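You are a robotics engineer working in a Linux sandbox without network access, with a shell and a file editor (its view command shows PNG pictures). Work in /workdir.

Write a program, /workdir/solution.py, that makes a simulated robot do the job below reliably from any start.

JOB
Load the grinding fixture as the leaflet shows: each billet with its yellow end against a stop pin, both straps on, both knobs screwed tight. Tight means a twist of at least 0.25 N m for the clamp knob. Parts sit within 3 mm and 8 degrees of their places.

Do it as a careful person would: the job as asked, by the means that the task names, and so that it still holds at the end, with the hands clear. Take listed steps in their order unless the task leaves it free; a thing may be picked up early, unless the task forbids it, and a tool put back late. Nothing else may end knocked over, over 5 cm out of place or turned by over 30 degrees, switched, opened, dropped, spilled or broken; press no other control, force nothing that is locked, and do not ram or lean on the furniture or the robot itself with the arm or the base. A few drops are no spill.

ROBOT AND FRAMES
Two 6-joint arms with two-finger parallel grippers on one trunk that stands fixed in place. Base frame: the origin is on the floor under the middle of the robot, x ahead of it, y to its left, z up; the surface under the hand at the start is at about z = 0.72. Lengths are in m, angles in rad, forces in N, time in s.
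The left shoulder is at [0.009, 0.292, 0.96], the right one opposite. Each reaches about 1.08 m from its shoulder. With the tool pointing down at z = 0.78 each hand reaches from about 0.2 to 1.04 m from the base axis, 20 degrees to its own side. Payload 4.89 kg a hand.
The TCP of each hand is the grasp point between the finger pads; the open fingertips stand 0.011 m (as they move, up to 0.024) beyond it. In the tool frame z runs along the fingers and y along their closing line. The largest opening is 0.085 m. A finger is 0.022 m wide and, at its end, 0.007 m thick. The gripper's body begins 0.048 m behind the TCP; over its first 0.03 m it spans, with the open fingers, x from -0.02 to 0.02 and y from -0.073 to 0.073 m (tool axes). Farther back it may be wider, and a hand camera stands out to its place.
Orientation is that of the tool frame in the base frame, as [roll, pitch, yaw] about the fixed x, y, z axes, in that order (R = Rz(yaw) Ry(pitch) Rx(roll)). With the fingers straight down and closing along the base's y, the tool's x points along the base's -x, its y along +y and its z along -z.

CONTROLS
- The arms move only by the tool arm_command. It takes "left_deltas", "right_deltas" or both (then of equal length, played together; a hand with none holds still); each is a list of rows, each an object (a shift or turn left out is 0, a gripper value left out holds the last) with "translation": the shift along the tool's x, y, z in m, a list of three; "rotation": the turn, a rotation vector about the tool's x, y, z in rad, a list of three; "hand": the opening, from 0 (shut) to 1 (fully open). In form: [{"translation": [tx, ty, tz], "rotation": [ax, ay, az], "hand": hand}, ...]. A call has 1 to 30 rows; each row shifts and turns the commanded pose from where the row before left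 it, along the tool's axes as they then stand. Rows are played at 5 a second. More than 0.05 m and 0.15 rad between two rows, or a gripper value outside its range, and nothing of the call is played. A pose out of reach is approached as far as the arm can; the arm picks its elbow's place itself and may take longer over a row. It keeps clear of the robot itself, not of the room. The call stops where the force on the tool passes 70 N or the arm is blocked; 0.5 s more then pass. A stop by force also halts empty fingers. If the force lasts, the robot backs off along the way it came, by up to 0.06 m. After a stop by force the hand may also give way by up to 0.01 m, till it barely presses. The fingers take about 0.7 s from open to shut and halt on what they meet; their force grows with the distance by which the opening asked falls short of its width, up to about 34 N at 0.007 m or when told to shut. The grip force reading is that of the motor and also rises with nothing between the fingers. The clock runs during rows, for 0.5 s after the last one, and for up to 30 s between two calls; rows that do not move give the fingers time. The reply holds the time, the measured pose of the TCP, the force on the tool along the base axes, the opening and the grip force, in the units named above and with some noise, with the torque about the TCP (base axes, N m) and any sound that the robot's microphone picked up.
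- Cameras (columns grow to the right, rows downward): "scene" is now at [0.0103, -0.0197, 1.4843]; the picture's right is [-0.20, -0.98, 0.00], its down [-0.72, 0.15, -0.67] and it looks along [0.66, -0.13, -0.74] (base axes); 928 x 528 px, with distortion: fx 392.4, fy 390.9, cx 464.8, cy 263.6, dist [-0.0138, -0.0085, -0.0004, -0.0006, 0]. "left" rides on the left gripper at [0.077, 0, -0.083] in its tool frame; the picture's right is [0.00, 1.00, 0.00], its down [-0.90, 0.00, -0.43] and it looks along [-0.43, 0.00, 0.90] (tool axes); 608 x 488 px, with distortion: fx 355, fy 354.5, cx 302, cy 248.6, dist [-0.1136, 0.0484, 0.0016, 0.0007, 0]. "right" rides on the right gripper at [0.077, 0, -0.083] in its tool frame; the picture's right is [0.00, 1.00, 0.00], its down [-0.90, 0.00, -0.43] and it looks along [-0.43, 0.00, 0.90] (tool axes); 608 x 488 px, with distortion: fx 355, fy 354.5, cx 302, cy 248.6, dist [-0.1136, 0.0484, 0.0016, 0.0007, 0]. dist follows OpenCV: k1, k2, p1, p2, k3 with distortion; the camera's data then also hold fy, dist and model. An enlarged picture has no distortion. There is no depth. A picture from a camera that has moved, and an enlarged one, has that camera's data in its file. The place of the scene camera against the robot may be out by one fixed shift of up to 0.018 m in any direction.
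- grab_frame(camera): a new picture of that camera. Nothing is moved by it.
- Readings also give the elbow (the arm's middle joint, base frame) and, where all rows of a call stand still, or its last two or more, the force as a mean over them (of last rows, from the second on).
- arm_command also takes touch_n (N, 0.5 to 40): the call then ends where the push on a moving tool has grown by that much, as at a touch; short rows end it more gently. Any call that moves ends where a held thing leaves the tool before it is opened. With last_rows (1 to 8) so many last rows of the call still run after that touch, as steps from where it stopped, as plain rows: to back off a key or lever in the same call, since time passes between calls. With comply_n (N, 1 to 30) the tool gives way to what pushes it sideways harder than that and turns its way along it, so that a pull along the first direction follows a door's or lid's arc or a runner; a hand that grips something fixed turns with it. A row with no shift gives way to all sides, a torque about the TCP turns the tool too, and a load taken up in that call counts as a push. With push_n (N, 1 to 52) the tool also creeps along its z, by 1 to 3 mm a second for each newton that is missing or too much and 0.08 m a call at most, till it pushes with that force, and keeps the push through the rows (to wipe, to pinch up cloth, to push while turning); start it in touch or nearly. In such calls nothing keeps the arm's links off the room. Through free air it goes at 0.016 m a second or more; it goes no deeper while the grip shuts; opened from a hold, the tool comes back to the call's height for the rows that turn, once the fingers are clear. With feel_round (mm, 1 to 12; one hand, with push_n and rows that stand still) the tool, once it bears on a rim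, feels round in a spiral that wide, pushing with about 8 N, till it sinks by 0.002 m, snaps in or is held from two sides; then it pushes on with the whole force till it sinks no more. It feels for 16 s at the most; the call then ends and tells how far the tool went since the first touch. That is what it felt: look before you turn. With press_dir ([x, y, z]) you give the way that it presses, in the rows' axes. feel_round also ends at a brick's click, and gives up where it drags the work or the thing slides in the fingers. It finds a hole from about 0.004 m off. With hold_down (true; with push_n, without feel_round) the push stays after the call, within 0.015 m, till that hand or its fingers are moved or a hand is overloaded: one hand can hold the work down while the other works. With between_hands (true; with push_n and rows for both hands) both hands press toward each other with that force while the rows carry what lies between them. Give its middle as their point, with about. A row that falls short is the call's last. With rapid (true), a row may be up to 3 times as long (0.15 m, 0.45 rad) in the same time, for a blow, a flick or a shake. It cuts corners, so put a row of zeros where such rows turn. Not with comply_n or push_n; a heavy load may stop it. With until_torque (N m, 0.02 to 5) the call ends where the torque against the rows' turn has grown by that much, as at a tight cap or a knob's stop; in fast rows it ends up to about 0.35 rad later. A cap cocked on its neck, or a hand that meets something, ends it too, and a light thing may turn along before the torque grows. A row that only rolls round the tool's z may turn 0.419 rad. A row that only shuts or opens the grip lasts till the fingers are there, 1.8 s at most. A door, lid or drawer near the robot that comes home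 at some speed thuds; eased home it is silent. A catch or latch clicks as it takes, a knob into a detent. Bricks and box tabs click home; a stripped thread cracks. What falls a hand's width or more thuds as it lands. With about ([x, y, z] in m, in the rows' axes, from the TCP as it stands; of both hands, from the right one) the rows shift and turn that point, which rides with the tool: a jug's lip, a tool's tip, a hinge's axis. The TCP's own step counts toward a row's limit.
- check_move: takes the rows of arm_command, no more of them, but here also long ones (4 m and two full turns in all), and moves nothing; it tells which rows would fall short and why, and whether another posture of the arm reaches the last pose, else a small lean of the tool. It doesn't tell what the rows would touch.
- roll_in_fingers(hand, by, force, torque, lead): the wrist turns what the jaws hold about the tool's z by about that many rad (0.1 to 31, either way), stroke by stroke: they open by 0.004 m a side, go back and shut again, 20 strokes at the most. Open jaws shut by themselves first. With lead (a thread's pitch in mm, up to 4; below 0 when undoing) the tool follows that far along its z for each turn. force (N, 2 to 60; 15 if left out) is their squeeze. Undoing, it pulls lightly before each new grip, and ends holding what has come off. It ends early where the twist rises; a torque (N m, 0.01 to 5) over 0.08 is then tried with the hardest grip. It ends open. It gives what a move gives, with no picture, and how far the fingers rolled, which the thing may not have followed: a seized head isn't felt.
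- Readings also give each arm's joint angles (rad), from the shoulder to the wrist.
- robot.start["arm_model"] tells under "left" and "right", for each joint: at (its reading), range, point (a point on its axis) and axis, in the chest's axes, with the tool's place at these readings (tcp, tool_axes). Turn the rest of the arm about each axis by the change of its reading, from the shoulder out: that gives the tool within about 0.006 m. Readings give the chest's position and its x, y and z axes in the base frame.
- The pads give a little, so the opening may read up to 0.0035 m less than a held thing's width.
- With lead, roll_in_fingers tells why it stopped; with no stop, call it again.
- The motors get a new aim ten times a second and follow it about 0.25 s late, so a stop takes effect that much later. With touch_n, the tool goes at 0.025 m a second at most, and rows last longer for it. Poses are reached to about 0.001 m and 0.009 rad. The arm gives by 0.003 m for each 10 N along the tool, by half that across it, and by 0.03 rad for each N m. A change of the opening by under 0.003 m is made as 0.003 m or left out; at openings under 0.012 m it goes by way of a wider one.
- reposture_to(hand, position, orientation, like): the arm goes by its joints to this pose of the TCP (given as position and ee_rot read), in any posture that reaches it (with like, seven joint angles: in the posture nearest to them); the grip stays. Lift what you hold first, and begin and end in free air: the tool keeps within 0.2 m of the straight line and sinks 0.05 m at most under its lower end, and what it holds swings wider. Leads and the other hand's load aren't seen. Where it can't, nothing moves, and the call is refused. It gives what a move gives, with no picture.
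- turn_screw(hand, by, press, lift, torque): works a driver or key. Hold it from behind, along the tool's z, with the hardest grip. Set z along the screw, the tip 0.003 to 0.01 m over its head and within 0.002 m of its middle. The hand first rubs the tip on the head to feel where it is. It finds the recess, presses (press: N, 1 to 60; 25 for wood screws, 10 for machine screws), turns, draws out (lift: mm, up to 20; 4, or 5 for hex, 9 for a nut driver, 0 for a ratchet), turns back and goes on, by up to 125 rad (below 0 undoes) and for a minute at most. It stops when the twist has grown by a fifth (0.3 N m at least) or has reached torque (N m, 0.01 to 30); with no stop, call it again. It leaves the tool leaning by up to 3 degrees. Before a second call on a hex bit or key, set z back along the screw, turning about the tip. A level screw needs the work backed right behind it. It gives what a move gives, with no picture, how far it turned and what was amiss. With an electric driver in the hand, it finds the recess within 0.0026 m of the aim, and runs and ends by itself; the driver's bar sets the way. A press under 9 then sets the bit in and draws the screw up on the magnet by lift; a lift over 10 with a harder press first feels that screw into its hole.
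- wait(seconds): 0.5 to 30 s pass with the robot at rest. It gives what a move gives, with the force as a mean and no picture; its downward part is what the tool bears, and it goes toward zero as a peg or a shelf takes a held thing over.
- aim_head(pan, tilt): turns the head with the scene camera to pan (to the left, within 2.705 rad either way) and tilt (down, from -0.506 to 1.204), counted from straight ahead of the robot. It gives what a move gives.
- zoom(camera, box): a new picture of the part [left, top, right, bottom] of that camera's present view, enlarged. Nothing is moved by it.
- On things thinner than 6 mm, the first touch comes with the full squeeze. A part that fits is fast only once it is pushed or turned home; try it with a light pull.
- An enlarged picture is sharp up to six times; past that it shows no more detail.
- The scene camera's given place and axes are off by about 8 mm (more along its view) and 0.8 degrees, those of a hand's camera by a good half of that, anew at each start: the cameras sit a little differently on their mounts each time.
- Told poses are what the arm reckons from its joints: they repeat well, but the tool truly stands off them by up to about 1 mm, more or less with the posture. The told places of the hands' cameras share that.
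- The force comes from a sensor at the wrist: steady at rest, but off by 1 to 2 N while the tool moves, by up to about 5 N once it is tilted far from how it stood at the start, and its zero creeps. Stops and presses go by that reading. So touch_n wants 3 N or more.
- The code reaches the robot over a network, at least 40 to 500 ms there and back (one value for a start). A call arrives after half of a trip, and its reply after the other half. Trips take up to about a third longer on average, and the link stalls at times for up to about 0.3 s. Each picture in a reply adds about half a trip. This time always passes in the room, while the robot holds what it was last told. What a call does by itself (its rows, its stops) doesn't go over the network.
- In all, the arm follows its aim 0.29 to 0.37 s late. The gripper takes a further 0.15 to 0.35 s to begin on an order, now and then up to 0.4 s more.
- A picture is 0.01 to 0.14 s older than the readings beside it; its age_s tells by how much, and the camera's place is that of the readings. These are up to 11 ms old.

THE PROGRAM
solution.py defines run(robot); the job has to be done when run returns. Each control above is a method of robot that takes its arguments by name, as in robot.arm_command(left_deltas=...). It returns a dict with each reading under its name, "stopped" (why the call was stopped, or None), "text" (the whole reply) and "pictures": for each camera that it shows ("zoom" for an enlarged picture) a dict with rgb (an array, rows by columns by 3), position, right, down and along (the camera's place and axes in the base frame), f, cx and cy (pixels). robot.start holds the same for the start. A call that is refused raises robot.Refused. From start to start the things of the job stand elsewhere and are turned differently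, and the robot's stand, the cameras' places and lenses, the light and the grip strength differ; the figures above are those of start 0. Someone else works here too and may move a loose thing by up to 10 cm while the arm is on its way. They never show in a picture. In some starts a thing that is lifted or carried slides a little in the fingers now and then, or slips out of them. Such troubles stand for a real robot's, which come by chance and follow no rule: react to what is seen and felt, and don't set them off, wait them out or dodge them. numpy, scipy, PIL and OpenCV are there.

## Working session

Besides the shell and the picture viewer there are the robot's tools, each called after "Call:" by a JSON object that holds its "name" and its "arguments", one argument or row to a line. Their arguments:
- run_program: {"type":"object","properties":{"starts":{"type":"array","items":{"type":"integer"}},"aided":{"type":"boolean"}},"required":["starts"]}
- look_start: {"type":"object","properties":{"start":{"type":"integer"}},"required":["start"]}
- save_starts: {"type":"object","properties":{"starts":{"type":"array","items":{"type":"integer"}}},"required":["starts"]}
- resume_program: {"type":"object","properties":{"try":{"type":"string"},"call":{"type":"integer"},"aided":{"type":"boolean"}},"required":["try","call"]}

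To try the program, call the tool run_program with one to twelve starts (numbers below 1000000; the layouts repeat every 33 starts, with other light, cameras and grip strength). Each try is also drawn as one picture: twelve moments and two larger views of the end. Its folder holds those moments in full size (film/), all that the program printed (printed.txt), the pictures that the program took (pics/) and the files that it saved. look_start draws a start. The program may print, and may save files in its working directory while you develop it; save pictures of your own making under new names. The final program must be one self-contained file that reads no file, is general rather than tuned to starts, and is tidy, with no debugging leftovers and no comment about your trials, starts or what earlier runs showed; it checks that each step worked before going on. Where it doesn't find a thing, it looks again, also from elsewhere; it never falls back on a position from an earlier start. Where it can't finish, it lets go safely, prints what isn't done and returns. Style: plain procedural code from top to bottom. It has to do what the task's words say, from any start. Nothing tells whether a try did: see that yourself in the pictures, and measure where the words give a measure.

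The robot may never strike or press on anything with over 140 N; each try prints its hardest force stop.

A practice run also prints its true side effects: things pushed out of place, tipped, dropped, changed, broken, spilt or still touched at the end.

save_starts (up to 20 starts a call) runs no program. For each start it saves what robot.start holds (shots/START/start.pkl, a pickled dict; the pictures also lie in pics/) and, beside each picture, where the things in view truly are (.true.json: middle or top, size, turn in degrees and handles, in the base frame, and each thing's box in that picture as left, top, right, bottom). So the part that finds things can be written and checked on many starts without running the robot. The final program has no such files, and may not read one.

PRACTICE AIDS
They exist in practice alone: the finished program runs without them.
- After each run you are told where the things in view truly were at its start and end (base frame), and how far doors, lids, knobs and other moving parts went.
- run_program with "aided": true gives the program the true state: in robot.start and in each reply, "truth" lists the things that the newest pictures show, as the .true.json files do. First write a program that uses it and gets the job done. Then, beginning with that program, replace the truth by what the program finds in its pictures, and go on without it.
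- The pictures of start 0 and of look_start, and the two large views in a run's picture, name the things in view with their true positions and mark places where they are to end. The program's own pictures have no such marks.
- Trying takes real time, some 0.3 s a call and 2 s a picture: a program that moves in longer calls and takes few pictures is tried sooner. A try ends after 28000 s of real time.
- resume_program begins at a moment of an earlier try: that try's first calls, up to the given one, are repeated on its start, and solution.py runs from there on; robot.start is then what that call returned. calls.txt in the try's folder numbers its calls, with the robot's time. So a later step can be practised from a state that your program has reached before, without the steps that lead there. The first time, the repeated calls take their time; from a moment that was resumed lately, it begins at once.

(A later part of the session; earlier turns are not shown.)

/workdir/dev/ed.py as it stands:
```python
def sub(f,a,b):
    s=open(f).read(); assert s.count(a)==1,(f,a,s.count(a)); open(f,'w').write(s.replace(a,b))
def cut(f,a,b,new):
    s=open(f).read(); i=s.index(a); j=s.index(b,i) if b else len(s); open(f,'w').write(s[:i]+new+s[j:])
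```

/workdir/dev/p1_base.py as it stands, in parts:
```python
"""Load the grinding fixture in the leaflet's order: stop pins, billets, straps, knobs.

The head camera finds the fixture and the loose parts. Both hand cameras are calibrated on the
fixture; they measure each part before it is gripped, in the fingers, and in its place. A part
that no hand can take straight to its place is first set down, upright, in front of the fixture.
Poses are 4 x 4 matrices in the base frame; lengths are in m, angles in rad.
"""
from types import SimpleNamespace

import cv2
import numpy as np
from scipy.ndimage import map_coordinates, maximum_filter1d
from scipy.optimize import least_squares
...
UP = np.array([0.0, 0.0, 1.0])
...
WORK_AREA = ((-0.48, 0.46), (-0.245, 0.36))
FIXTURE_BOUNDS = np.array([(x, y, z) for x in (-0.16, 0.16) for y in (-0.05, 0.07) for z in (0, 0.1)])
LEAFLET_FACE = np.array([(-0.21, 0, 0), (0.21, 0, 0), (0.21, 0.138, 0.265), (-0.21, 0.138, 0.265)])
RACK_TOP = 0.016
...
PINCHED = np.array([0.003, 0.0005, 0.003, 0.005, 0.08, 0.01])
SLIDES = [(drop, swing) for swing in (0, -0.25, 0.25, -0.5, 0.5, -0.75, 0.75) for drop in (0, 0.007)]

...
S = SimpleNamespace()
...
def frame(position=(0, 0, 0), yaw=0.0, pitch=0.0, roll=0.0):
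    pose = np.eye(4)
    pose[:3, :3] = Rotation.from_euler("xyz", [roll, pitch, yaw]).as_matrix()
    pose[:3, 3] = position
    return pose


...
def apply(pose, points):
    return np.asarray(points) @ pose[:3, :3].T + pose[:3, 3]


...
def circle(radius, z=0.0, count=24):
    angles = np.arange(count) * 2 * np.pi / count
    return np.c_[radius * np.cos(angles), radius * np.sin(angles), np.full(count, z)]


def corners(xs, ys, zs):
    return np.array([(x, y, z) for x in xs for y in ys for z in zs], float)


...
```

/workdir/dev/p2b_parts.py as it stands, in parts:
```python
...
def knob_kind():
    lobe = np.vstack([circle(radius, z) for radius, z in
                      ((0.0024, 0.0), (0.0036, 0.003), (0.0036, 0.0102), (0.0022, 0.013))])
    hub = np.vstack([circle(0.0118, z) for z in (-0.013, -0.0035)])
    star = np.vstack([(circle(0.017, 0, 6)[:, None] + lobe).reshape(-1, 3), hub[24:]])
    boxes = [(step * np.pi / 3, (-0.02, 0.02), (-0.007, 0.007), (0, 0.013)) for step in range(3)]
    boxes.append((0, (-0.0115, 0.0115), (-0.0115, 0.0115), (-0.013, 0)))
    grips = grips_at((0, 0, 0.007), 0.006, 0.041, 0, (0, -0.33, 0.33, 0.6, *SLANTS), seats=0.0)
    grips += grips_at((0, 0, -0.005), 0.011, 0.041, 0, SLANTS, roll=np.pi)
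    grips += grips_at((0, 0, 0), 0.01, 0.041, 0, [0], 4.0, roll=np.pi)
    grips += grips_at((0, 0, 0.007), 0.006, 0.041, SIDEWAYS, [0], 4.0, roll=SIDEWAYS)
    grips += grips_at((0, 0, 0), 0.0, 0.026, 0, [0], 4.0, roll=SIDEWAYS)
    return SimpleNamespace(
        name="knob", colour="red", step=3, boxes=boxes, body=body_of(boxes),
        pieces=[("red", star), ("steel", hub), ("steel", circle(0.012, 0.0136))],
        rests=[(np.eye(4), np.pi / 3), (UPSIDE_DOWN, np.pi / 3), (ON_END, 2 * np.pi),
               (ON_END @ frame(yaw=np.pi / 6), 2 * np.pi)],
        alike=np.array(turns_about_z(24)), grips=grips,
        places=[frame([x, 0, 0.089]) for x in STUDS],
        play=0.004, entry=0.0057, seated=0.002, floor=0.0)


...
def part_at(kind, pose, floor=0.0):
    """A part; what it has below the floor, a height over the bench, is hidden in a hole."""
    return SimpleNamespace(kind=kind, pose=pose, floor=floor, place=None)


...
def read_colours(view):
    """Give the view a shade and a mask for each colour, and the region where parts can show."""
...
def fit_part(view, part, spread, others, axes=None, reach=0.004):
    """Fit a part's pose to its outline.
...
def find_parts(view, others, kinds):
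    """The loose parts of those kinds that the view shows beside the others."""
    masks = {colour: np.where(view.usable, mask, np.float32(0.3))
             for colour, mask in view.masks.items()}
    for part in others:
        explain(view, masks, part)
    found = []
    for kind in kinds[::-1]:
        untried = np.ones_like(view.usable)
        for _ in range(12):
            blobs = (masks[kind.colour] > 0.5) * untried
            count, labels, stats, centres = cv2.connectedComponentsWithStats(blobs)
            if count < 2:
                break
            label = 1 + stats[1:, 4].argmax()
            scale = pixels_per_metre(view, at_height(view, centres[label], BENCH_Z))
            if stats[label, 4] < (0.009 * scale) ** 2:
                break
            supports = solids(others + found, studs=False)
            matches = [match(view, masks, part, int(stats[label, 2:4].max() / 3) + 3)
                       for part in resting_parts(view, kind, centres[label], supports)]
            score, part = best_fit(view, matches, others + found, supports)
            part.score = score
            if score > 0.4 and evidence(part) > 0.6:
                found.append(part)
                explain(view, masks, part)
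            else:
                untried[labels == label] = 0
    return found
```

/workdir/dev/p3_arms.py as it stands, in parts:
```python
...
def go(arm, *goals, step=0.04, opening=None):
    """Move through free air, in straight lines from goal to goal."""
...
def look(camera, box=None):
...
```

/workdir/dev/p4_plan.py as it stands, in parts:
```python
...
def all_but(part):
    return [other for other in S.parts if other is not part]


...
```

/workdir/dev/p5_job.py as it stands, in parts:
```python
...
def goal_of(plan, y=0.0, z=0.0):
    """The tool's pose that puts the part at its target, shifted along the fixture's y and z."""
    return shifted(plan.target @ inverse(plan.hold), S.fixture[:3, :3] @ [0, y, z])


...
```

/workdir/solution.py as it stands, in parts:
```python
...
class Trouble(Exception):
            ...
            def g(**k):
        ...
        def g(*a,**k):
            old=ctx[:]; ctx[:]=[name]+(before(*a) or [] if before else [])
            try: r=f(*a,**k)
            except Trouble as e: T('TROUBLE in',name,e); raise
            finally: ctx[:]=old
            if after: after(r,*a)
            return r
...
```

```bash
cd /workdir/dev && cat p3_arms.py p4_plan.py
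```

```text
# ---------------------------------------------------------------- reach and room

def arm_state(arm, poses):
    """For tool poses: the stretch of the arm, the roll of its last joint, and its wrist joints."""
    side = 1 if arm == "left" else -1
    shoulder = SHOULDERS[arm]
    across, along = poses[..., :3, 0], poses[..., :3, 2]
    sixth = poses[..., :3, 3] - 0.242 * along
    out = (sixth - shoulder) @ [1, 1j, 0]
    heading = np.angle(out) + side * np.arcsin(np.minimum(0.134 / np.abs(out), 1))
    hinge = np.stack([-np.sin(heading), np.cos(heading), np.zeros_like(heading)], axis=-1)
    link = np.cross(along, hinge)
    link /= np.linalg.norm(link, axis=-1, keepdims=True)
    fifth = sixth - 0.1 * link
    fourth = fifth + side * 0.127 * hinge
    roll = np.arctan2((np.cross(across, link) * along).sum(axis=-1), -(link * across).sum(axis=-1))
    return SimpleNamespace(stretch=np.linalg.norm(fourth - shoulder, axis=-1), roll=roll,
                           wrist=np.stack([sixth, fifth, fourth, 0.8 * fourth + 0.2 * shoulder], -2))


def within_reach(arm, poses):
    state = arm_state(arm, poses)
    return (state.stretch < 0.808) & (state.stretch > 0.3) & (np.abs(state.roll) < 2.88)


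def finger_pieces(opening):
    """Points on one finger's pad, its back, and its links, in the tool's frame."""
    half, tip = opening / 2, fingertip(opening)
    return [
        corners([-0.011, 0, 0.011], [half, half + 0.007], tip - np.array([0, 0.012, 0.025, 0.037])),
        corners([-0.0075, 0.0075], half + np.array([0.007, 0.0135]), tip - np.r_[0.006, 0.018, 0.03]),
        corners([-0.0135, 0, 0.0135], half + np.array([0.002, 0.016, 0.03]), tip - np.r_[0.042, 0.055])]


def hand_points(opening):
    """Points on the outside of fingers, gripper and camera, in the tool's frame."""
    palm = corners([-0.02, 0, 0.02], [0.006, 0.02, 0.035, opening / 2 + 0.03], [-0.048, -0.078])
    side = np.vstack([*finger_pieces(opening), palm])
    return np.vstack([side, side * [1, -1, 1],
                      *[circle(0.04, z, 12) for z in (-0.08, -0.12, -0.16, -0.2)],
                      corners([0.067, 0.093], [-0.013, 0, 0.013], [-0.084, -0.11]),
                      corners([-0.054], [-0.02, 0, 0.02], [-0.08, -0.12])])


def riding(poses, points):
    return points @ poses[:, :3, :3].transpose(0, 2, 1) + poses[:, None, :3, 3]


def hand_room(arm, poses, opening, boxes):
    """For each tool pose, the least distance from the hand and the wrist to the boxes."""
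    return np.minimum(distance_to(riding(poses, hand_points(opening)), boxes).min(axis=1),
                      distance_to(arm_state(arm, poses).wrist, boxes).min(axis=1) - WRIST_RADIUS)


def least_heights(arm, poses, points, boxes, room):
    """For each tool pose, the height at which the wrist and the tool's points clear the boxes."""
    wrist = lift_over(arm_state(arm, poses).wrist, boxes, room + WRIST_RADIUS).max(axis=1)
    lift = np.maximum(lift_over(riding(poses, points), boxes, room).max(axis=1), wrist)
    return np.minimum(poses[:, 2, 3] + lift, CEILING)


# ---------------------------------------------------------------- moving

def tool_pose(arm):
    roll, pitch, yaw = S.reply[arm + "_ee_rot"]
    return frame(S.reply[arm + "_position"], yaw, pitch, roll)


def width_of(arm):
    return S.reply[arm + "_width"]


def note(arm, reply, aim=None):
    """Keep a reply's readings, and the commanded pose where the tool has really got to it."""
    S.reply, S.aim[arm] = reply, aim
    here = tool_pose(arm)
    if aim is None or distance_between(aim, here) > 0.0012 or angle_between(aim, here) > 0.012:
        S.aim[arm] = here
    return reply["stopped"]


def path_between(arm, start, goal, step=0.04):
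    """Poses on a line, drawn in where the arm is too short, turning as the last joint allows."""
    turn = wrapped(yaw_of(goal) - yaw_of(start))
    roll = arm_state(arm, goal).roll - arm_state(arm, start).roll
    turn -= 2 * np.pi * np.round((turn + roll) / (2 * np.pi))
    lean = Rotation.from_matrix((inverse(start) @ frame(yaw=-turn) @ goal)[:3, :3]).as_rotvec()
    count = int(max(distance_between(start, goal) / step,
                    (abs(turn) + np.linalg.norm(lean)) / 0.14)) + 1
    path = []
    for share in np.arange(1, count + 1) / count:
        pose = frame(yaw=turn * share) @ start @ nudge(np.r_[0, 0, 0, lean * share])
        pose[:3, 3] = start[:3, 3] + share * (goal[:3, 3] - start[:3, 3])
        while arm_state(arm, pose).stretch > 0.812:
            pose[:2, 3] += 0.002 * (SHOULDERS[arm] - pose[:3, 3])[:2]
        path.append(pose)
    return path


def follow(arm, path, opening=None, **options):
    """Move the tool through the poses; gives the reason for a stop, or None."""
    rows = []
    for before, pose in zip([S.aim[arm]] + path, path):
        step = inverse(before) @ pose
        rows.append({"translation": step[:3, 3].tolist(),
                     "rotation": Rotation.from_matrix(step[:3, :3]).as_rotvec().tolist()})
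    if opening is not None:
        rows[0]["hand"] = min(opening / FULL_OPENING, 1.0)
    for first in range(0, len(rows), 30):
        reply = S.robot.arm_command(**{arm + "_deltas": rows[first:first + 30]}, **options)
        if reply["stopped"]:
            break
    return note(arm, reply, None if reply["stopped"] or "push_n" in options else path[-1])


def go(arm, *goals, step=0.04, opening=None):
    """Move through free air, in straight lines from goal to goal."""
    path = [pose for start, goal in zip((S.aim[arm],) + goals, goals)
            for pose in path_between(arm, start, goal, step)]
    stopped = follow(arm, path, opening)
    if stopped or distance_between(tool_pose(arm), goals[-1]) > 0.012:
        raise Trouble(f"the {arm} hand didn't get where it should ({stopped})")


def go_gently(arm, goal, touch=4.0, step=0.004):
    """Move slowly, up to a touch; tells how far short of the goal the tool has stayed."""
    follow(arm, path_between(arm, S.aim[arm], goal, step), touch_n=touch)
    return distance_between(tool_pose(arm), goal)


def set_fingers(arm, opening):
    rows = [{"hand": opening / FULL_OPENING}]
    note(arm, S.robot.arm_command(**{arm + "_deltas": rows}), S.aim[arm])
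    return width_of(arm)


def raised(pose, height):
    return shifted(pose, UP * max(height - pose[2, 3], 0))


def travel(arm, goal, opening):
    """Take an empty hand up, across and down to a pose over the bench."""
    start = S.aim[arm]
    path = np.array([start] + path_between(arm, start, goal, 0.01))
    points = hand_points(max(opening, width_of(arm)))
    height = least_heights(arm, path, points, solids(S.parts), 0.025).max()
    go(arm, raised(start, height), raised(goal, height), goal, opening=opening)


def low_route(arm, goal, points, boxes):
    """A way to the goal that stays close over the bench, going round things rather than over them.

    The lower a part is carried, the less far it falls if it slips out of the fingers.
    """
    start, best, best_cost = S.aim[arm], None, np.inf
    direct = path_between(arm, start, goal, 0.015)
    bends = apply(S.fixture, corners(np.arange(-0.35, 0.4, 0.05), np.arange(-0.17, 0.12, 0.04), [0]))
    bends = np.vstack([direct[len(direct) // 2][:2, 3], bends[:, :2]])
    legs = np.linalg.norm(bends[:, None] - [start[:2, 3], goal[:2, 3]], axis=2) + 1e-6
    for index in np.argsort(legs.sum(axis=1))[:40]:
        bend = direct[int((len(direct) - 1) * legs[index, 0] / legs[index].sum())].copy()
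        bend[:2, 3] = bends[index]
        path = np.array([start] + path_between(arm, start, bend, 0.015)
                        + path_between(arm, bend, goal, 0.015))
        path[:, 2, 3] = maximum_filter1d(least_heights(arm, path, points, boxes, 0.012), 3)
        path = np.array([start, *path, goal])
        steps = np.linalg.norm(np.diff(path[:, :3, 3], axis=0), axis=1)
        falls = riding(path, points)[:, :, 2].min(axis=1) - BENCH_Z
        cost = steps @ (falls[1:] + falls[:-1] + 0.01) + (arm_state(arm, path).stretch < 0.28).any()
        if cost < best_cost:
            best, best_cost = path[1:], cost
    return best


def park(arm):
    """Take an empty hand up and aside, out of the head camera's view of the bench."""
    goal = tool_frame(PARKING[arm], np.pi)
    if distance_between(S.aim[arm], goal) > 0.01:
        if S.fixture is None:
            go(arm, raised(S.aim[arm], goal[2, 3]), goal)
        else:
            travel(arm, goal, width_of(arm))


# ---------------------------------------------------------------- looking

def look(camera, box=None):
    height, width = S.robot.start["pictures"][camera]["rgb"].shape[:2]
    box = np.clip((0, 0, width, height) if box is None else box, 0, [width, height] * 2)
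    reply = S.robot.zoom(camera=camera, box=[int(edge) for edge in box])
    view = view_of(camera, reply["pictures"]["zoom"])
    if camera in ARMS:
        view.tool, view.opening = tool_pose(camera), width_of(camera)
    return view


def look_at(points):
    """An enlarged picture, by the head camera, of the region that holds the points."""
    pixels = project(S.overview, points)
    return look("scene", np.r_[pixels.min(axis=0) - 8, pixels.max(axis=0) + 8])


def viewpoints(arm, point, distance, count):
    """Poses, as unlike as can be, from which the hand's camera looks at the point."""
    found = []
    for tilt in (0.0, -0.3, 0.3):
        for yaw in np.arange(0, 2 * np.pi, np.pi / 12):
            pose = tool_frame((0, 0, 0), yaw, tilt)
            found.append(shifted(pose, point - apply(pose, CAMERA_AT + distance * CAMERA_ALONG)))
    found = np.array(found)
    found = found[within_reach(arm, found) & (np.abs(arm_state(arm, found).roll) < 1.9)
                  & (hand_room(arm, found, FULL_OPENING, solids(S.parts)) > 0.04)]
    chosen = sorted(found, key=lambda pose: abs(arm_state(arm, pose).roll) - 9 * pose[2, 3])[:1]
    while 0 < len(chosen) < count:
        chosen.append(max(found, key=lambda pose: min(angle_between(pose, c) for c in chosen)))
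    return sorted(chosen, key=lambda pose: arm_state(arm, pose).roll)


def find_fixture():
    """Find the fixture, the leaflet and the pin rack with the head camera."""
    for pan, tilt in ((0.0, 0.85), (0.4, 0.8), (-0.4, 0.8)):
        S.reply = S.robot.aim_head(pan=pan, tilt=tilt)
        S.overview = look("scene")
        middle = at_height(S.overview, S.overview.centre, BENCH_Z)
        view = look_at(middle + corners([-0.2, 0.4], [-0.45, 0.45], [0]))
        guess = seek_fixture(view, middle + (0.08, 0, 0), 0.5, np.radians(np.arange(-177, -1, 3)))
        closer = look_at(apply(guess, FIXTURE_BOUNDS))
        pose, mount, share = fit_fixture([closer], [guess], [0.03, 0.03, 0.0005, 0.1])
        if share > 0.55:
            S.fixture, S.mount["scene"] = pose, mount
            return closer
    raise Trouble("the fixture wasn't found")


def find_neighbours():
    view = look_at(apply(S.fixture, corners([-0.4, 0.4], [0.0, 0.4], [0, 0.27])))
    S.leaflet = seek_bright_face(view, LEAFLET_FACE, S.fixture @ frame([0, 0.19, 0]),
                                 (0.16, 0.1, 0.3))
    S.rack = seek_bright_face(view, RACK_FACE, S.fixture @ frame([0.26, 0.08, 0]),
                              (0.06, 0.06, 0.0))


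def calibrate(arm):
    """Measure the hand camera's place on its mount, and the fixture as this arm reckons it."""
    centre = apply(S.fixture, [0, 0.02, PLATE_TOP])
    for distance in (0.27, 0.32, 0.36):
        views, guesses = [], []
        for pose in viewpoints(arm, centre, distance, 5):
            travel(arm, pose, FULL_OPENING)
            views.append(look(arm))
            guesses.append(seek_fixture(views[-1], centre, 0.2,
                                        yaw_of(S.fixture) + np.arange(-3, 4) * 0.02))
        if views:
            pose, mount, share = fit_fixture(views, guesses, [0.03, 0.03, 0.0005, 0.1])
            if share > 0.45:
                S.fixture_for[arm], S.mount[arm] = pose, mount
                return
    raise Trouble(f"the {arm} camera didn't make out the fixture")


def set_up():
    for arm in ARMS:
        park(arm)
    view = find_fixture()
    seeming = S.fixture
    find_neighbours()
    for arm in ARMS:
        calibrate(arm)
        park(arm)
    S.fixture = S.fixture_for["right"]
    _, S.mount["scene"], _ = fit_fixture([view], [seeming], [1e-5] * 4, S.fixture)
    find_neighbours()


# ---------------------------------------------------------------- planning

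def points_down(poses):
    """Whether the tool is steep enough, and its fingers level enough, to work on the bench."""
    return (poses[..., 2, 2] < -0.55) & (np.abs(poses[..., 2, 1]) < 0.3)


def reach_costs(arm, poses):
    """What each tool pose costs: more near a limit or where it has failed, infinite if unusable."""
    state = arm_state(arm, poses)
    costs = 0.25 * np.abs(state.roll) + 30 * np.maximum(state.stretch - 0.78, 0)
    costs += 10 * np.maximum(poses[..., 2, 2] + 0.64, 0)
    for failed in S.failed_poses:
        difference = (poses - failed) * [0.05, 0.05, 0.05, 1]
        costs += 1.0 * (np.linalg.norm(difference, axis=(-2, -1)) < 0.015)
    usable = within_reach(arm, poses) & within_reach(arm, shifted(poses, 0.05 * UP))
    return np.where(usable & points_down(poses), costs, np.inf)


def best_pose(arm, poses, opening, boxes, extra=0.0):
    """The cost and the index of the cheapest of the poses that leave the hand room."""
    costs = reach_costs(arm, poses) + extra
    best = np.argsort(costs)[:min(24, np.isfinite(costs).sum())]
    if len(best) == 0:
        return np.inf, 0
    room = np.minimum(hand_room(arm, poses[best], opening, boxes),
                      hand_room(arm, backed(poses[best], 0.03), opening, boxes))
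    costs = costs[best] + np.where(room > 0.0005, 200 * np.maximum(0.006 - room, 0), np.inf)
    return costs.min(), best[costs.argmin()]


def all_but(part):
    return [other for other in S.parts if other is not part]


def plan_pick(arm, part, grip):
    """The best way to take the part with that grip; hold is the part's pose in the tool's frame."""
    poses = part.pose @ part.kind.alike @ grip.pose
    cost, index = best_pose(arm, poses, grip.opening, solids(all_but(part)))
    return SimpleNamespace(cost=cost + grip.cost, arm=arm, part=part, grip=grip, pick=poses[index],
                           hold=inverse(part.kind.alike[index] @ grip.settled))


def plan_put(plan, targets, place=None, extra=0.0):
    """The plan, completed by the cheapest of the targets: a place in the fixture, or free spots."""
    poses = (targets[:, None] @ plan.part.kind.alike).reshape(-1, 4, 4)
    cost, index = best_pose(plan.arm, poses @ inverse(plan.hold), plan.grip.width + RELEASE,
                            solids(all_but(plan.part)),
                            np.repeat(extra, len(poses) // np.size(extra)))
    return SimpleNamespace(**{**vars(plan), "cost": plan.cost + cost, "target": poses[index],
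                              "place": place})


def plan_place(plan, place):
    """The plan, completed by that place; it is no good while another loose part lies there."""
    target = S.fixture_for[plan.arm] @ plan.part.kind.places[place]
    blocked = any(distance_to(apply(target, plan.part.kind.body), boxes_of(other)).min() < 0.002
                  for other in all_but(plan.part)
                  if other.place is None and distance_between(other.pose, target) < 0.1)
    return plan_put(plan, target[None], place, np.inf if blocked else 0.0)


def cheapest(plans):
    return min((plan for plan in plans if plan.cost < np.inf), key=lambda plan: plan.cost,
               default=None)


def free_spots(part):
    """Poses in which the part can rest on the open bench in front of the fixture."""
    points = corners(np.arange(-0.3, 0.37, 0.03), [-0.17, -0.135, -0.1], [0])
    room = distance_to(apply(S.fixture, points), solids(all_but(part), bench=False))
    spots = []
    for rest, period in part.kind.rests:
        height = -apply(rest, part.kind.body)[:, 2].min()
        spots += [S.fixture @ frame(point + height * UP, yaw) @ rest for point in points[room > 0.065]
                  for yaw in np.arange(0, period + 1e-6, np.pi / 12)]
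    return np.array(spots)


def onward_costs(part, spots, vacant):
    """For each spot, the cost of getting the part from there to one of the vacant places."""
    costs, boxes = np.where(is_upright(spots), 8.0, 25.0), solids(all_but(part))
    for arm in ARMS:
        for grip in part.kind.grips:
            if grip.seats:
                held = SimpleNamespace(cost=grip.cost, arm=arm, part=part, grip=grip,
                                       hold=inverse(grip.settled))
                onward = min(plan_place(held, place).cost for place in vacant)
            elif not is_upright(spots).all():
                onward = grip.cost + (8.0 if points_down(grip.pose) else 14.0)
            else:
                continue
            poses = spots[:, None] @ part.kind.alike @ grip.pose
            totals = onward + reach_costs(arm, poses)
            better = np.flatnonzero(totals.min(axis=1) < costs - 0.1)
            poses = poses[better, totals[better].argmin(axis=1)]
            better = better[hand_room(arm, poses, grip.opening, boxes) > 0.003]
            costs[better] = totals[better].min(axis=1)
    return costs


def make_plan(parts, vacant):
    """The best next move: a part straight to a vacant place, or else to a spot on the way."""
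    picks = [plan_pick(arm, part, grip) for part in parts for arm in ARMS
             for grip in part.kind.grips if grip.seats]
    best = cheapest(plan_place(pick, place) for pick in picks if pick.cost < np.inf
                    for place in vacant)
    if best is not None:
        return best
    for part in parts:
        spots = free_spots(part)
        extra = onward_costs(part, spots, vacant)
        extra += np.linalg.norm(spots[:, :3, 3] - part.pose[:3, 3], axis=1)
        for grip in sorted(part.kind.grips, key=lambda grip: grip.cost):
            if best is not None and grip.cost + extra.min() > best.cost:
                break
            picks = [plan_pick(arm, part, grip) for arm in ARMS]
            best = cheapest([plan_put(pick, spots, None, extra) for pick in picks
                             if pick.cost < np.inf] + [best] * (best is not None))
    return best
```

```bash
cd /workdir/dev && cat p5_job.py
```

```text
# ---------------------------------------------------------------- keeping track of the parts

def known(kind):
    return [part for part in S.parts if part.kind is kind]


def loose(kind):
    return [part for part in known(kind) if part.place is None]


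def check_places(view, kind):
    """Add to the known parts those that the view shows in, or nearly in, the places of that kind."""
    homes = [part_at(kind, S.fixture_for.get(view.camera, S.fixture) @ pose, kind.floor)
             for pose in kind.places]
    on_axis = kind is PIN or kind is KNOB
    for place, home in enumerate(homes):
        if any(distance_between(part.pose, home.pose) < 0.03 for part in known(kind)):
            continue
        others = S.placed + homes[:place] + homes[place + 1:]
        if on_axis:
            fits = [fit_part(view, part_at(kind, home.pose @ frame(yaw=yaw), kind.floor), ON_AXIS,
                             others, reach=0.008) for yaw in (0, -0.35, 0.35)]
        else:
            fits = [fit_part(view, part_at(kind, home.pose @ frame([0, y, 0])), RESTING, others)
                    for y in (0, -0.007, -0.014)]
        part = max(fits, key=evidence)
        if evidence(part) > 0.58:
            off = inverse(home.pose) @ part.pose
            if (np.hypot(*off[:2, 3]) < kind.play and -0.012 < off[2, 3] < 0.003
                    and (on_axis or abs(yaw_of(off)) < 0.12)):
                part.place = place
            S.parts.append(part)


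def search(kind):
    """Look with the hand cameras for parts that are still missing, first in the fixture."""
    for x, y in ((0, 0.03), (0, 0.12), (0.25, 0.1), (-0.25, 0.1), (0, -0.12), (0.3, -0.12),
                 (-0.3, -0.12), (0.3, 0.28), (-0.3, 0.28)):
        for arm in ARMS if x >= 0 else ARMS[::-1]:
            for pose in viewpoints(arm, apply(S.fixture, [x, y, 0]), 0.32, 2):
                if len(known(kind)) < len(kind.places):
                    travel(arm, pose, FULL_OPENING)
                    view = read_colours(look(arm))
                    check_places(view, kind)
                    S.parts += [part for part in find_parts(view, S.parts, KINDS[kind.step:])
                                if evidence(part) > 0.7]
            park(arm)
        if loose(kind):
            return


def survey(kind, closely):
    """Find out where all parts are; closely, those of that kind are sought with the hands."""
    for arm in ARMS:
        park(arm)
    S.parts = list(S.placed)
    check_places(read_colours(look_at(apply(S.fixture, FIXTURE_BOUNDS))), kind)
    view = read_colours(look_at(apply(S.fixture, corners(*WORK_AREA, [0]))))
    S.parts += find_parts(view, S.parts, KINDS[kind.step:])
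    if closely:
        S.parts = [part for part in S.parts if part.kind is not kind or part.place is not None]
    if len(known(kind)) < len(kind.places):
        search(kind)


def measure(arm, part):
    """Measure the part from close by; it may have been moved since it was last seen."""
    view, others = read_colours(look(arm)), all_but(part)
    fits = [fit_part(view, part, RESTING, others)]
    if fits[0].share < 0.93 or distance_between(fits[0].pose, part.pose) > 0.005:
        fits += [found for found in find_parts(view, others, [part.kind])
                 if distance_between(found.pose, part.pose) < 0.1]
    seen = max(fits, key=evidence)
    if evidence(seen) < 0.6:
        raise Trouble(f"a {part.kind.name} is no longer where it was")
    S.parts = others + [seen]
    return seen


def measure_hold(plan):
    """Look at the part in the fingers, where it may have slid; tells whether it has slid far."""
    view = read_colours(look(plan.arm))
    pads = backed(view.tool, 0.01 - fingertip(plan.grip.width))
    expected, fits = view.tool @ plan.hold, []
    for drop, swing in SLIDES:
        slid = pads @ frame([0, 0, drop], pitch=swing) @ inverse(pads) @ expected
        fits.append(fit_part(view, part_at(plan.part.kind, slid), PINCHED, all_but(plan.part), pads))
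        if fits[-1].share > 0.7:
            break
    seen = max(fits, key=evidence)
    shift, turn = distance_between(seen.pose, expected), angle_between(seen.pose, expected)
    if seen.share < 0.6 or (shift < 0.0012 and turn < 0.05):
        return False
    plan.hold = inverse(view.tool) @ seen.pose
    return shift > 0.01 or turn > 0.2


# ---------------------------------------------------------------- handling one part

def is_held(plan):
    return abs(width_of(plan.arm) - plan.grip.width) < 0.004


def check_held(plan):
    if not is_held(plan):
        raise Trouble(f"the {plan.part.kind.name} isn't in the fingers")


def reach_for(plan, replan):
    """Bring the open fingers round the part; replan gives a new plan if it stands otherwise."""
    for _ in range(4):
        travel(plan.arm, backed(plan.pick, 0.07), plan.grip.opening)
        part = measure(plan.arm, plan.part)
        pick = part.pose @ inverse(plan.part.pose) @ plan.pick
        if distance_between(pick, plan.pick) < 0.005 and angle_between(pick, plan.pick) < 0.1:
            plan.part = part
            go(plan.arm, backed(pick, 0.03))
            if go_gently(plan.arm, pick) > 0.003:
                raise Trouble(f"the fingers met something on the way to a {part.kind.name}")
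            return
        changed = replan(part)
        if changed is None:
            break
        if changed.arm != plan.arm:
            park(plan.arm)
        vars(plan).update(vars(changed))
    raise Trouble(f"no grip was found on a {plan.part.kind.name}")


def goal_of(plan, y=0.0, z=0.0):
    """The tool's pose that puts the part at its target, shifted along the fixture's y and z."""
    return shifted(plan.target @ inverse(plan.hold), S.fixture[:3, :3] @ [0, y, z])


def offset_of(plan):
    """How far the part is from its target, along the fixture's axes."""
    return (tool_pose(plan.arm) - goal_of(plan))[:3, 3] @ S.fixture[:3, :3]


def carry(plan, goal):
    points = np.vstack([hand_points(plan.grip.width), apply(plan.hold, plan.part.kind.body)])
    go(plan.arm, *low_route(plan.arm, goal, points, solids(all_but(plan.part))), step=0.016)
    check_held(plan)


def lower(plan, y, feel):
    """Lower the part to its place, feeling round for the way in if it lands on a rim."""
    kind = plan.part.kind
    go(plan.arm, goal_of(plan, y, kind.entry + 0.005))
    go_gently(plan.arm, goal_of(plan, y, -0.004))
    check_held(plan)
    if offset_of(plan)[2] > kind.seated:
        down = -S.aim[plan.arm][2, :3]
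        follow(plan.arm, [S.aim[plan.arm]] * 3, push_n=9, feel_round=feel, press_dir=down.tolist())
        check_held(plan)
    return offset_of(plan)[2] < kind.seated


def slide_to_pin(plan):
    """Ease the billet off the plate, slide it along its lane to the pin, and set it down."""
    go(plan.arm, shifted(S.aim[plan.arm], 0.0015 * UP))
    for touch in (5.0, 14.0):
        beyond = shifted(S.aim[plan.arm], (0.008 - offset_of(plan)[1]) * S.fixture[:3, 1])
        go_gently(plan.arm, beyond, touch, step=0.001)
        if offset_of(plan)[1] > -0.002:
            break
    go_gently(plan.arm, shifted(S.aim[plan.arm], -0.004 * UP))


def start_thread(arm):
    """Turn the knob while pressing it home; a light pull tells whether its thread has caught."""
    follow(arm, [S.aim[arm] @ frame(yaw=0.14 * step) for step in range(1, 15)], push_n=9)
    pressed = tool_pose(arm)
    go_gently(arm, shifted(pressed, 0.016 * UP), 18.0, step=0.002)
    return distance_between(tool_pose(arm), pressed) < 0.004


def put_in_place(plan):
    """Billets come in from the front, between the studs; the other parts come from above."""
    kind = plan.part.kind
    y, above = -0.004 if kind is BILLET else 0.0, kind.entry + 0.014
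    carry(plan, goal_of(plan, -0.08 if kind is BILLET else 0.0, above))
    for feel in (4, 5, 6):
        if measure_hold(plan):
            raise Trouble(f"the {kind.name} has slid in the fingers")
        if go_gently(plan.arm, goal_of(plan, y, above), 7.0) > 0.004:
            raise Trouble(f"the {kind.name} met something on the way to its place")
        if lower(plan, y, feel) and (kind is not KNOB or start_thread(plan.arm)):
            if kind is BILLET:
                slide_to_pin(plan)
            return
        go(plan.arm, shifted(S.aim[plan.arm], UP * (above - offset_of(plan)[2])), step=0.01)
    raise Trouble(f"the {kind.name} didn't go into its place")


def put_on_bench(plan):
    carry(plan, goal_of(plan, z=0.02))
    measure_hold(plan)
    go(plan.arm, goal_of(plan, z=0.01))
    go_gently(plan.arm, goal_of(plan, z=-0.015))


def set_aside(plan):
    """Set the part in the fingers down on a free spot, or failing that on what lies below it."""
    spots = free_spots(plan.part)
    way = np.linalg.norm(spots[:, :3, 3] - tool_pose(plan.arm)[:3, 3], axis=1)
    aside = plan_put(plan, spots, None, way + 3 * ~is_upright(spots))
    try:
        if aside.cost < np.inf:
            put_on_bench(aside)
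            return
    except Trouble as trouble:
        print("Setting it down here:", trouble)
    if is_held(plan):
        go_gently(plan.arm, shifted(S.aim[plan.arm], UP * (BENCH_Z - S.aim[plan.arm][2, 3])))


def screw_down(arm, place):
    """Turn the knob between the fingers down its stud until it is tight."""
    if place in S.tight:
        S.tight.remove(place)
        note(arm, S.robot.roll_in_fingers(hand=arm, by=-7, lead=-PITCH))
    for _ in range(5):
        stopped = note(arm, S.robot.roll_in_fingers(hand=arm, by=25, torque=TIGHT, lead=PITCH))
        if stopped and "torque asked for" in stopped:
            S.tight.add(place)
            return
        if stopped:
            break
    raise Trouble(f"a knob didn't come tight ({stopped})")


def let_go(arm):
    """Open the fingers a little and draw the hand back along them."""
    set_fingers(arm, min(width_of(arm) + RELEASE, FULL_OPENING))
    go(arm, backed(S.aim[arm], 0.045), step=0.015)


def move_part(plan, vacant):
    """Carry out the plan. A part that won't go where it should is set down on the bench."""
    lifted = False
    try:
        reach_for(plan, lambda part: make_plan([part], vacant))
        set_fingers(plan.arm, 0.0)
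        check_held(plan)
        lifted = True
        (put_on_bench if plan.place is None else put_in_place)(plan)
        lifted = False
        if plan.part.kind is KNOB and plan.place is not None:
            screw_down(plan.arm, plan.place)
    except Trouble:
        S.failed_poses.append(goal_of(plan) if lifted else plan.pick)
        if lifted and is_held(plan):
            set_aside(plan)
        raise
    finally:
        let_go(plan.arm)


def is_tight(knob):
    """A tight knob has taken the twist, and has come down its thread to the strap."""
    return knob.place in S.tight and knob.pose[2, 3] < BENCH_Z + KNOB.places[0][2, 3] - 0.006


def tighten(knob):
    """Take hold again of a knob that is on its stud; one that jammed is first turned back."""
    def replan(part):
        return cheapest(plan_pick(arm, part, grip) for arm in ARMS for grip in KNOB.grips
                        if grip.seats)

    plan = replan(knob)
    if plan is None:
        raise Trouble("a knob on its stud is out of reach")
    try:
        reach_for(plan, replan)
        screw_down(plan.arm, knob.place)
    finally:
        let_go(plan.arm)


# ---------------------------------------------------------------- the job

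def load(kind):
    """Fill the places of one kind, and look after each move whether it has worked."""
    failures = 0
    for _ in range(3 * len(kind.places) + 14):
        if failures > 6:
            break
        try:
            survey(kind, closely=failures % 3 == 2)
            filled = {part.place: part for part in known(kind) if part.place is not None}
            vacant = [place for place in range(len(kind.places)) if place not in filled]
            slack = [part for part in filled.values() if kind is KNOB and not is_tight(part)]
            if slack:
                tighten(slack[0])
            elif vacant:
                plan = make_plan(loose(kind), vacant)
                if plan is None:
                    raise Trouble(f"no {kind.name} was found within reach")
                move_part(plan, vacant)
            else:
                S.placed += filled.values()
                return
            failures = 0
        except Trouble as trouble:
            print("Trying again:", trouble)
            failures += 1
    raise Trouble(f"not every {kind.name} is in its place")


def run(robot):
    S.robot, S.reply, S.fixture, S.fixture_for = robot, robot.start, None, {}
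    S.aim = {arm: tool_pose(arm) for arm in ARMS}
    S.mount = {camera: np.zeros(6) for camera in ARMS + ("scene",)}
    S.parts, S.placed, S.failed_poses, S.tight = [], [], [], set()
    to_do = list(KINDS)
    try:
        set_up()
        while to_do:
            load(to_do[0])
            to_do.pop(0)
        print("The fixture is loaded and both knobs are tight.")
    except (Trouble, robot.Refused) as trouble:
        print(f"Stopped: {trouble}. Not done:", ", ".join(kind.name + "s" for kind in to_do))
```

```bash
cd /workdir/dev && cat t_knobhold.py ed.py x_debug.py; cp -r /workdir/dev /workdir/dev_bak023; awk 'length>100 {print FILENAME": "FNR": "length}' p*.py; python -m pyflakes --version; python -m pycodestyle --version
```

```text
from lib import *
data=[]
for d in sorted(glob.glob('/workdir/runs/023_*')+glob.glob('/workdir/runs/014_*')):
    log=load_run(d.split('/')[-1]); st=dict(vars(S)); prev=None
    for i,e in enumerate(log):
        if e['ctx']=='measure_hold' and e['extra'][0]=='knob' and log[i-1]['ctx']!='measure_hold':
            v,tr=entry(log,i); read_colours(v); data.append((d[-11:],i,st,v,e['extra'],list(S.parts),tr))
print(len(data))
star,hub,ins=[p for _,p in KNOB.pieces]
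def trial(name,pieces,verbose=False):
    KNOB.pieces=pieces; out=[]
    for d,i,st,v,ex,parts,tr in data:
        vars(S).update(st); S.parts=parts
        pads=backed(v.tool,0.01-fingertip(0.041)); exp=v.tool@ex[1]
        f=fit_part(v,part_at(KNOB,exp),PINCHED,[p for p in parts if not np.allclose(p.pose,ex[2])],pads)
        h=inverse(v.tool)@f.pose; t=min([t for t in tr if t['name']=='clamp knob'],key=lambda t:np.linalg.norm(t['centre']-exp[:3,3]))
        tz=(v.tool[:3,:3].T@f.pose[:3,2]); 
        out.append([*(1000*(h-ex[1])[:3,3]),np.degrees(tz[0]),f.share,1000*(f.pose[2,3]-t['centre'][2]),1000*(exp[2,3]-t['centre'][2]),t['tilt']])
        if verbose: print(d,i,np.round(out[-1],2))
    a=np.array(out); print(name,'\n  med',np.median(a,0).round(2),'\n  p10',np.percentile(a,10,0).round(2),'\n  p90',np.percentile(a,90,0).round(2))

for sc,r,z in ((1.0,0.0123,0.0142),(1.008,0.0121,0.0142),(1.008,0.0123,0.0142),(1.012,0.0122,0.014),(1.008,0.0122,0.0146)):
    trial('s%.3f r%.4f z%.4f'%(sc,r,z),[('red',star*[sc,sc,1]),('steel',hub),('steel',circle(r,z))])
def sub(f,a,b):
    s=open(f).read(); assert s.count(a)==1,(f,a,s.count(a)); open(f,'w').write(s.replace(a,b))
def cut(f,a,b,new):
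    s=open(f).read(); i=s.index(a); j=s.index(b,i) if b else len(s); open(f,'w').write(s[:i]+new+s[j:])


import pickle,time,os
_run=run; MAX_TROUBLES=6
def run(robot):
    t0=time.time(); log=[]; tr=open('trace.txt','w')
    def T(*a): print('%7.1f'%S.reply['time_s'],*a,file=tr,flush=True)
    def r4(x): return np.round(np.asarray(x,float),4).tolist()
    def fx(p): return r4(apply(inverse(S.fixture),p)) if S.fixture is not None else r4(p)
    NM={'stop pin':'stop pin','short billet':'billet','clamp strap':'strap','clamp knob':'knob'}
    ctx=['']; cnt=[0]; last=[None]
    class R:
        Refused=robot.Refused
        start=robot.start
        def __getattr__(s,n):
            f=getattr(robot,n)
            def g(**k):
                r=f(**k); cnt[0]+=1
                if n=='zoom':
                    v=view_of(k['camera'],r['pictures']['zoom']); rgb=v.rgb; v.rgb=cv2.imencode('.png',rgb)[1]
                    last[0]=r.get('truth')
                    log.append(dict(k=k,view=v,truth=r.get('truth'),hands={a:(tool_pose(a),width_of(a)) for a in ARMS},ctx=ctx[0],call=cnt[0],t=S.reply['time_s'],
                        parts=[(p.kind.name,p.pose,p.floor) for p in S.parts],placed=[(p.kind.name,p.pose,p.floor) for p in S.placed],extra=ctx[1:]))
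                    T('  #%d zoom[%d]'%(cnt[0],len(log)-1),k['camera'],ctx[0])
                elif n!='aim_head':
                    a=k.get('hand') or [x for x in ARMS if x+'_deltas' in k][0]
                    extra=[l for l in r['text'].split('\n') if l and not l.startswith(('left','right','chest','head','time','stopped','truth'))]
                    T('  #%d'%cnt[0],n[:4],a[0],len(k.get(a+'_deltas',[])),{x:y for x,y in k.items() if x in('touch_n','push_n','by')} or '',fx(r[a+'_position']),'F',r[a+'_ft_force'],'w',r[a+'_width'],(r['stopped'] or '')[:110],str(extra)[:200] if extra else '')
                return r
            return g
    def true_near(part):
        c=[t for t in (last[0] or []) if NM.get(t['name'])==part.kind.name]
        if not c: return ''
        t=min(c,key=lambda t:np.linalg.norm(np.array(t['centre'])-part.pose[:3,3]))
        return 'err %s yaw %s/%.0f tilt %s/%.0f'%(np.round((part.pose[:3,3]-t['centre'])*1000,1).tolist(),t['yaw'],np.degrees(yaw_of(part.pose)),t['tilt'],np.degrees(np.arccos(min(1,abs(part.pose[2,2])))))
    def dp(p): return 'None' if p is None else '%s %s z%.2f sh %.2f fill %.2f %s'%(p.kind.name,fx(p.pose[:3,3]),p.pose[2,2],getattr(p,'share',0),getattr(p,'fill',0),true_near(p))
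    def wrap(name,after=None,before=None):
        f=globals()[name]
        def g(*a,**k):
            old=ctx[:]; ctx[:]=[name]+(before(*a) or [] if before else [])
            try: r=f(*a,**k)
            except Trouble as e: T('TROUBLE in',name,e); raise
            finally: ctx[:]=old
            if after: after(r,*a)
            return r
        globals()[name]=g
    def dplan(p,*a):
        T('PLAN',None if p is None else (p.arm,p.part.kind.name,fx(p.part.pose[:3,3]),'->',p.place,fx(p.target[:3,3]),'cost %.1f'%p.cost,'tilt %.0f'%np.degrees(np.arccos(min(1,-p.pick[2,2]))),'skew %.0f'%np.degrees(angle_between(p.grip.pose,p.grip.settled)),'open %.3f'%p.grip.opening,'stretch %.3f'%arm_state(p.arm,p.pick).stretch))
    wrap('make_plan',dplan)
    wrap('survey',lambda r,k,*a:T('SURVEY',k.name,'filled',[p.place for p in known(k) if p.place is not None],'parts',len(S.parts),*['\n           %s '%p.place+dp(p) for p in known(k)]))
    wrap('measure',lambda r,a,p:T('  measure',dp(r),'moved %.4f'%distance_between(r.pose,p.pose)),lambda a,p:[p.kind.name,p.pose])
    wrap('measure_hold',lambda r,p:T('  hold',r,dp(part_at(p.part.kind,tool_pose(p.arm)@p.hold)),'sh %.2f'%lastfit[0].share,'vs hold',r4((p.hold-ctx_hold[0])[:3,3]),'%.1f deg'%np.degrees(angle_between(p.hold,ctx_hold[0]))),
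         lambda p:(ctx_hold.__setitem__(0,p.hold),[p.part.kind.name,p.hold,p.part.pose,p.grip.width])[1])
    ctx_hold=[None]; lastfit=[None]; _fp=fit_part
    def fp(*a,**k):
        lastfit[0]=_fp(*a,**k); return lastfit[0]
    globals()['fit_part']=fp
    wrap('lower',lambda r,p,*a:T('  lower',r,r4(offset_of(p))))
    wrap('slide_to_pin',lambda r,p:T('  slid',r4(offset_of(p))))
    wrap('search',lambda r,k:T('SEARCH done'))
    wrap('set_up',lambda r:T('SETUP',r4(S.fixture[:3,3]),r4(S.fixture_for['left'][:3,3]),r4([yaw_of(S.fixture),yaw_of(S.fixture_for['left'])])))
    for n in ('reach_for','carry','put_in_place','screw_down','let_go','tighten','set_aside'): wrap(n)
    class Enough(Exception): pass
    nt=[0]; import builtins
    def pr(*a):
        T('PRINT',*a); nt[0]+=1
        if nt[0]<4 or not a[0].startswith('Trying'): builtins.print(*a)
        if nt[0]>MAX_TROUBLES and a[0].startswith('Trying'): raise Enough()
    globals()['print']=lambda *a,**k: builtins.print(*a,**k) if k else pr(*a)
    try: _run(R())
    except Enough: pass
    finally:
        pickle.dump((log,{k:v for k,v in vars(S).items() if k in('fixture','fixture_for','mount','leaflet','rack','overview')}),open('log.pkl','wb'))
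        builtins.print('end sim %.0f real %.0f calls %d'%(S.reply['time_s'],time.time()-t0,cnt[0]))
p1_base.py: 33: 102
p1_base.py: 44: 101
p3_arms.py: 20: 101
p3_arms.py: 33: 102
p3_arms.py: 34: 104
p3_arms.py: 159: 101
p4_plan.py: 77: 102
p5_job.py: 14: 101
p5_job.py: 89: 101
python3.13: No module named pyflakes
python3.13: No module named pycodestyle
```

```bash
cd /workdir/dev && cat > /tmp/e1.py <<'EOF'
import sys; sys.path.insert(0,'/workdir/dev')
from ed import *
sub('p2b_parts.py','''    star = np.vstack([(circle(0.017, 0, 6)[:, None] + lobe)''','''    star = np.vstack([(circle(0.01715, 0, 6)[:, None] + lobe)''')
sub('p2b_parts.py','circle(0.012, 0.0136)','circle(0.0122, 0.0146)')
sub('p2b_parts.py','entry=0.0057, seated=0.002','entry=0.0057, seated=0.0035')
sub('p2b_parts.py','            part.score = score\n','')
sub('p5_job.py','''    go(plan.arm, goal_of(plan, z=0.01))
    go_gently''','''    go(plan.arm, goal_of(plan, z=0.02))
    go_gently''')
sub('p1_base.py','''FIXTURE_BOUNDS = np.array([(x, y, z) for x in (-0.16, 0.16) for y in (-0.05, 0.07) for z in (0, 0.1)])''',
'''FIXTURE_BOUNDS = np.array([(x, y, z) for x in (-0.16, 0.16) for y in (-0.05, 0.07)
                           for z in (0, 0.1)])''')
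sub('p1_base.py','''SLIDES = [(drop, swing) for swing in (0, -0.25, 0.25, -0.5, 0.5, -0.75, 0.75) for drop in (0, 0.007)]''',
'''# How a part may have slid in the fingers: how far out along them, and how far round the pads.
SLIDES = [(drop, swing) for swing in (0, -0.25, 0.25, -0.5, 0.5, -0.75, 0.75)
          for drop in (0, 0.007)]''')
sub('p3_arms.py','''    return SimpleNamespace(stretch=np.linalg.norm(fourth - shoulder, axis=-1), roll=roll,
                           wrist=np.stack([sixth, fifth, fourth, 0.8 * fourth + 0.2 * shoulder], -2))''',
'''    wrist = np.stack([sixth, fifth, fourth, 0.8 * fourth + 0.2 * shoulder], axis=-2)
    return SimpleNamespace(stretch=np.linalg.norm(fourth - shoulder, axis=-1), roll=roll,
                           wrist=wrist)''')
cut('p3_arms.py','''    return [
        corners([-0.011''','''

def hand_points''','''    pieces = (([-0.011, 0, 0.011], [0, 0.007], [0, 0.012, 0.025, 0.037]),
              ([-0.0075, 0.0075], [0.007, 0.0135], [0.006, 0.018, 0.03]),
              ([-0.0135, 0, 0.0135], [0.002, 0.016, 0.03], [0.042, 0.055]))
    return [corners(xs, half + np.array(ys), tip - np.array(zs)) for xs, ys, zs in pieces]
''')
sub('p3_arms.py','''    bends = apply(S.fixture, corners(np.arange(-0.35, 0.4, 0.05), np.arange(-0.17, 0.12, 0.04), [0]))
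    bends = np.vstack([direct[len(direct) // 2][:2, 3], bends[:, :2]])''','''    grid = corners(np.arange(-0.35, 0.4, 0.05), np.arange(-0.17, 0.12, 0.04), [0])
    bends = np.vstack([direct[len(direct) // 2][:2, 3], apply(S.fixture, grid)[:, :2]])''')
sub('p4_plan.py','''    spots = []
    for rest, period in part.kind.rests:
        height = -apply(rest, part.kind.body)[:, 2].min()
        spots += [S.fixture @ frame(point + height * UP, yaw) @ rest for point in points[room > 0.065]
                  for yaw in np.arange(0, period + 1e-6, np.pi / 12)]''','''    points, spots = points[room > 0.065], []
    for rest, period in part.kind.rests:
        height = -apply(rest, part.kind.body)[:, 2].min()
        spots += [S.fixture @ frame(point + height * UP, yaw) @ rest for point in points
                  for yaw in np.arange(0, period + 1e-6, np.pi / 12)]''')
sub('p5_job.py','''"""Add to the known parts those that the view shows in, or nearly in, the places of that kind."""''','''"""Add to the known parts those that the view shows in, or nearly in, that kind's places."""''')
sub('p5_job.py','''        fits.append(fit_part(view, part_at(plan.part.kind, slid), PINCHED, all_but(plan.part), pads))''','''        fits.append(fit_part(view, part_at(plan.part.kind, slid), PINCHED, others, pads))''')
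sub('p5_job.py','''    view = read_colours(look(plan.arm))
    pads =''','''    view, others = read_colours(look(plan.arm)), all_but(plan.part)
    pads =''')
cut('p1_base.py','"""Load the grinding','from types','''"""Load the grinding fixture in the leaflet's order: stop pins, billets, straps, knobs.

The head camera finds the fixture and the loose parts. Both hand cameras are calibrated on the
fixture; they measure each part before it is gripped and again in the fingers. Parts are carried
low and lowered by touch, and after each move the head camera checks what is in its place.
A part that no hand can take straight to its place, or that lies overturned, is first set down
upright in front of the fixture. A knob is screwed down once a light pull shows that its thread
has caught.

Poses are 4 x 4 matrices in the base frame; lengths are in m, angles in rad.
"""
''')
EOF
python /tmp/e1.py && ./build.sh && awk 'length>100 {print FILENAME": "FNR": "length}' ../solution.py
python - <<'EOF'
import ast,re
src=open('/workdir/solution.py').read()
tree=ast.parse(src)
names=set()
for n in tree.body:
    if isinstance(n,(ast.FunctionDef,ast.ClassDef)): names.add(n.name)
    elif isinstance(n,ast.Assign):
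        for t in n.targets:
            for m in ast.walk(t):
                if isinstance(m,ast.Name): names.add(m.id)
    elif isinstance(n,(ast.Import,ast.ImportFrom)):
        for a in n.names: names.add(a.asname or a.name)
loads={}
for m in ast.walk(tree):
    if isinstance(m,ast.Name) and isinstance(m.ctx,ast.Load): loads[m.id]=loads.get(m.id,0)+1
print('unused globals',[n for n in names if n not in loads])
import builtins
for f in ast.walk(tree):
    if isinstance(f,ast.FunctionDef):
        st={m.id for m in ast.walk(f) if isinstance(m,ast.Name) and isinstance(m.ctx,ast.Store)}|{a.arg for g in ast.walk(f) if isinstance(g,(ast.FunctionDef,ast.Lambda)) for a in g.args.args}
        ld={m.id for m in ast.walk(f) if isinstance(m,ast.Name) and isinstance(m.ctx,ast.Load)}
        if st-ld-{'_'}: print(f.name,'unused locals',st-ld-{'_'})
        sh=(st&names)
        if sh: print(f.name,'shadows',sh)
attrs=set(re.findall(r'\bS\.(\w+)',src)); print(attrs)
EOF
```

```text
1457 /workdir/solution.py
unused globals ['STRAP']
outline shadows {'run'}
look shadows {'box'}
{'fixture', 'failed_poses', 'rack', 'mount', 'reply', 'robot', 'fixture_for', 'placed', 'tight', 'overview', 'leaflet', 'aim', 'parts'}
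```

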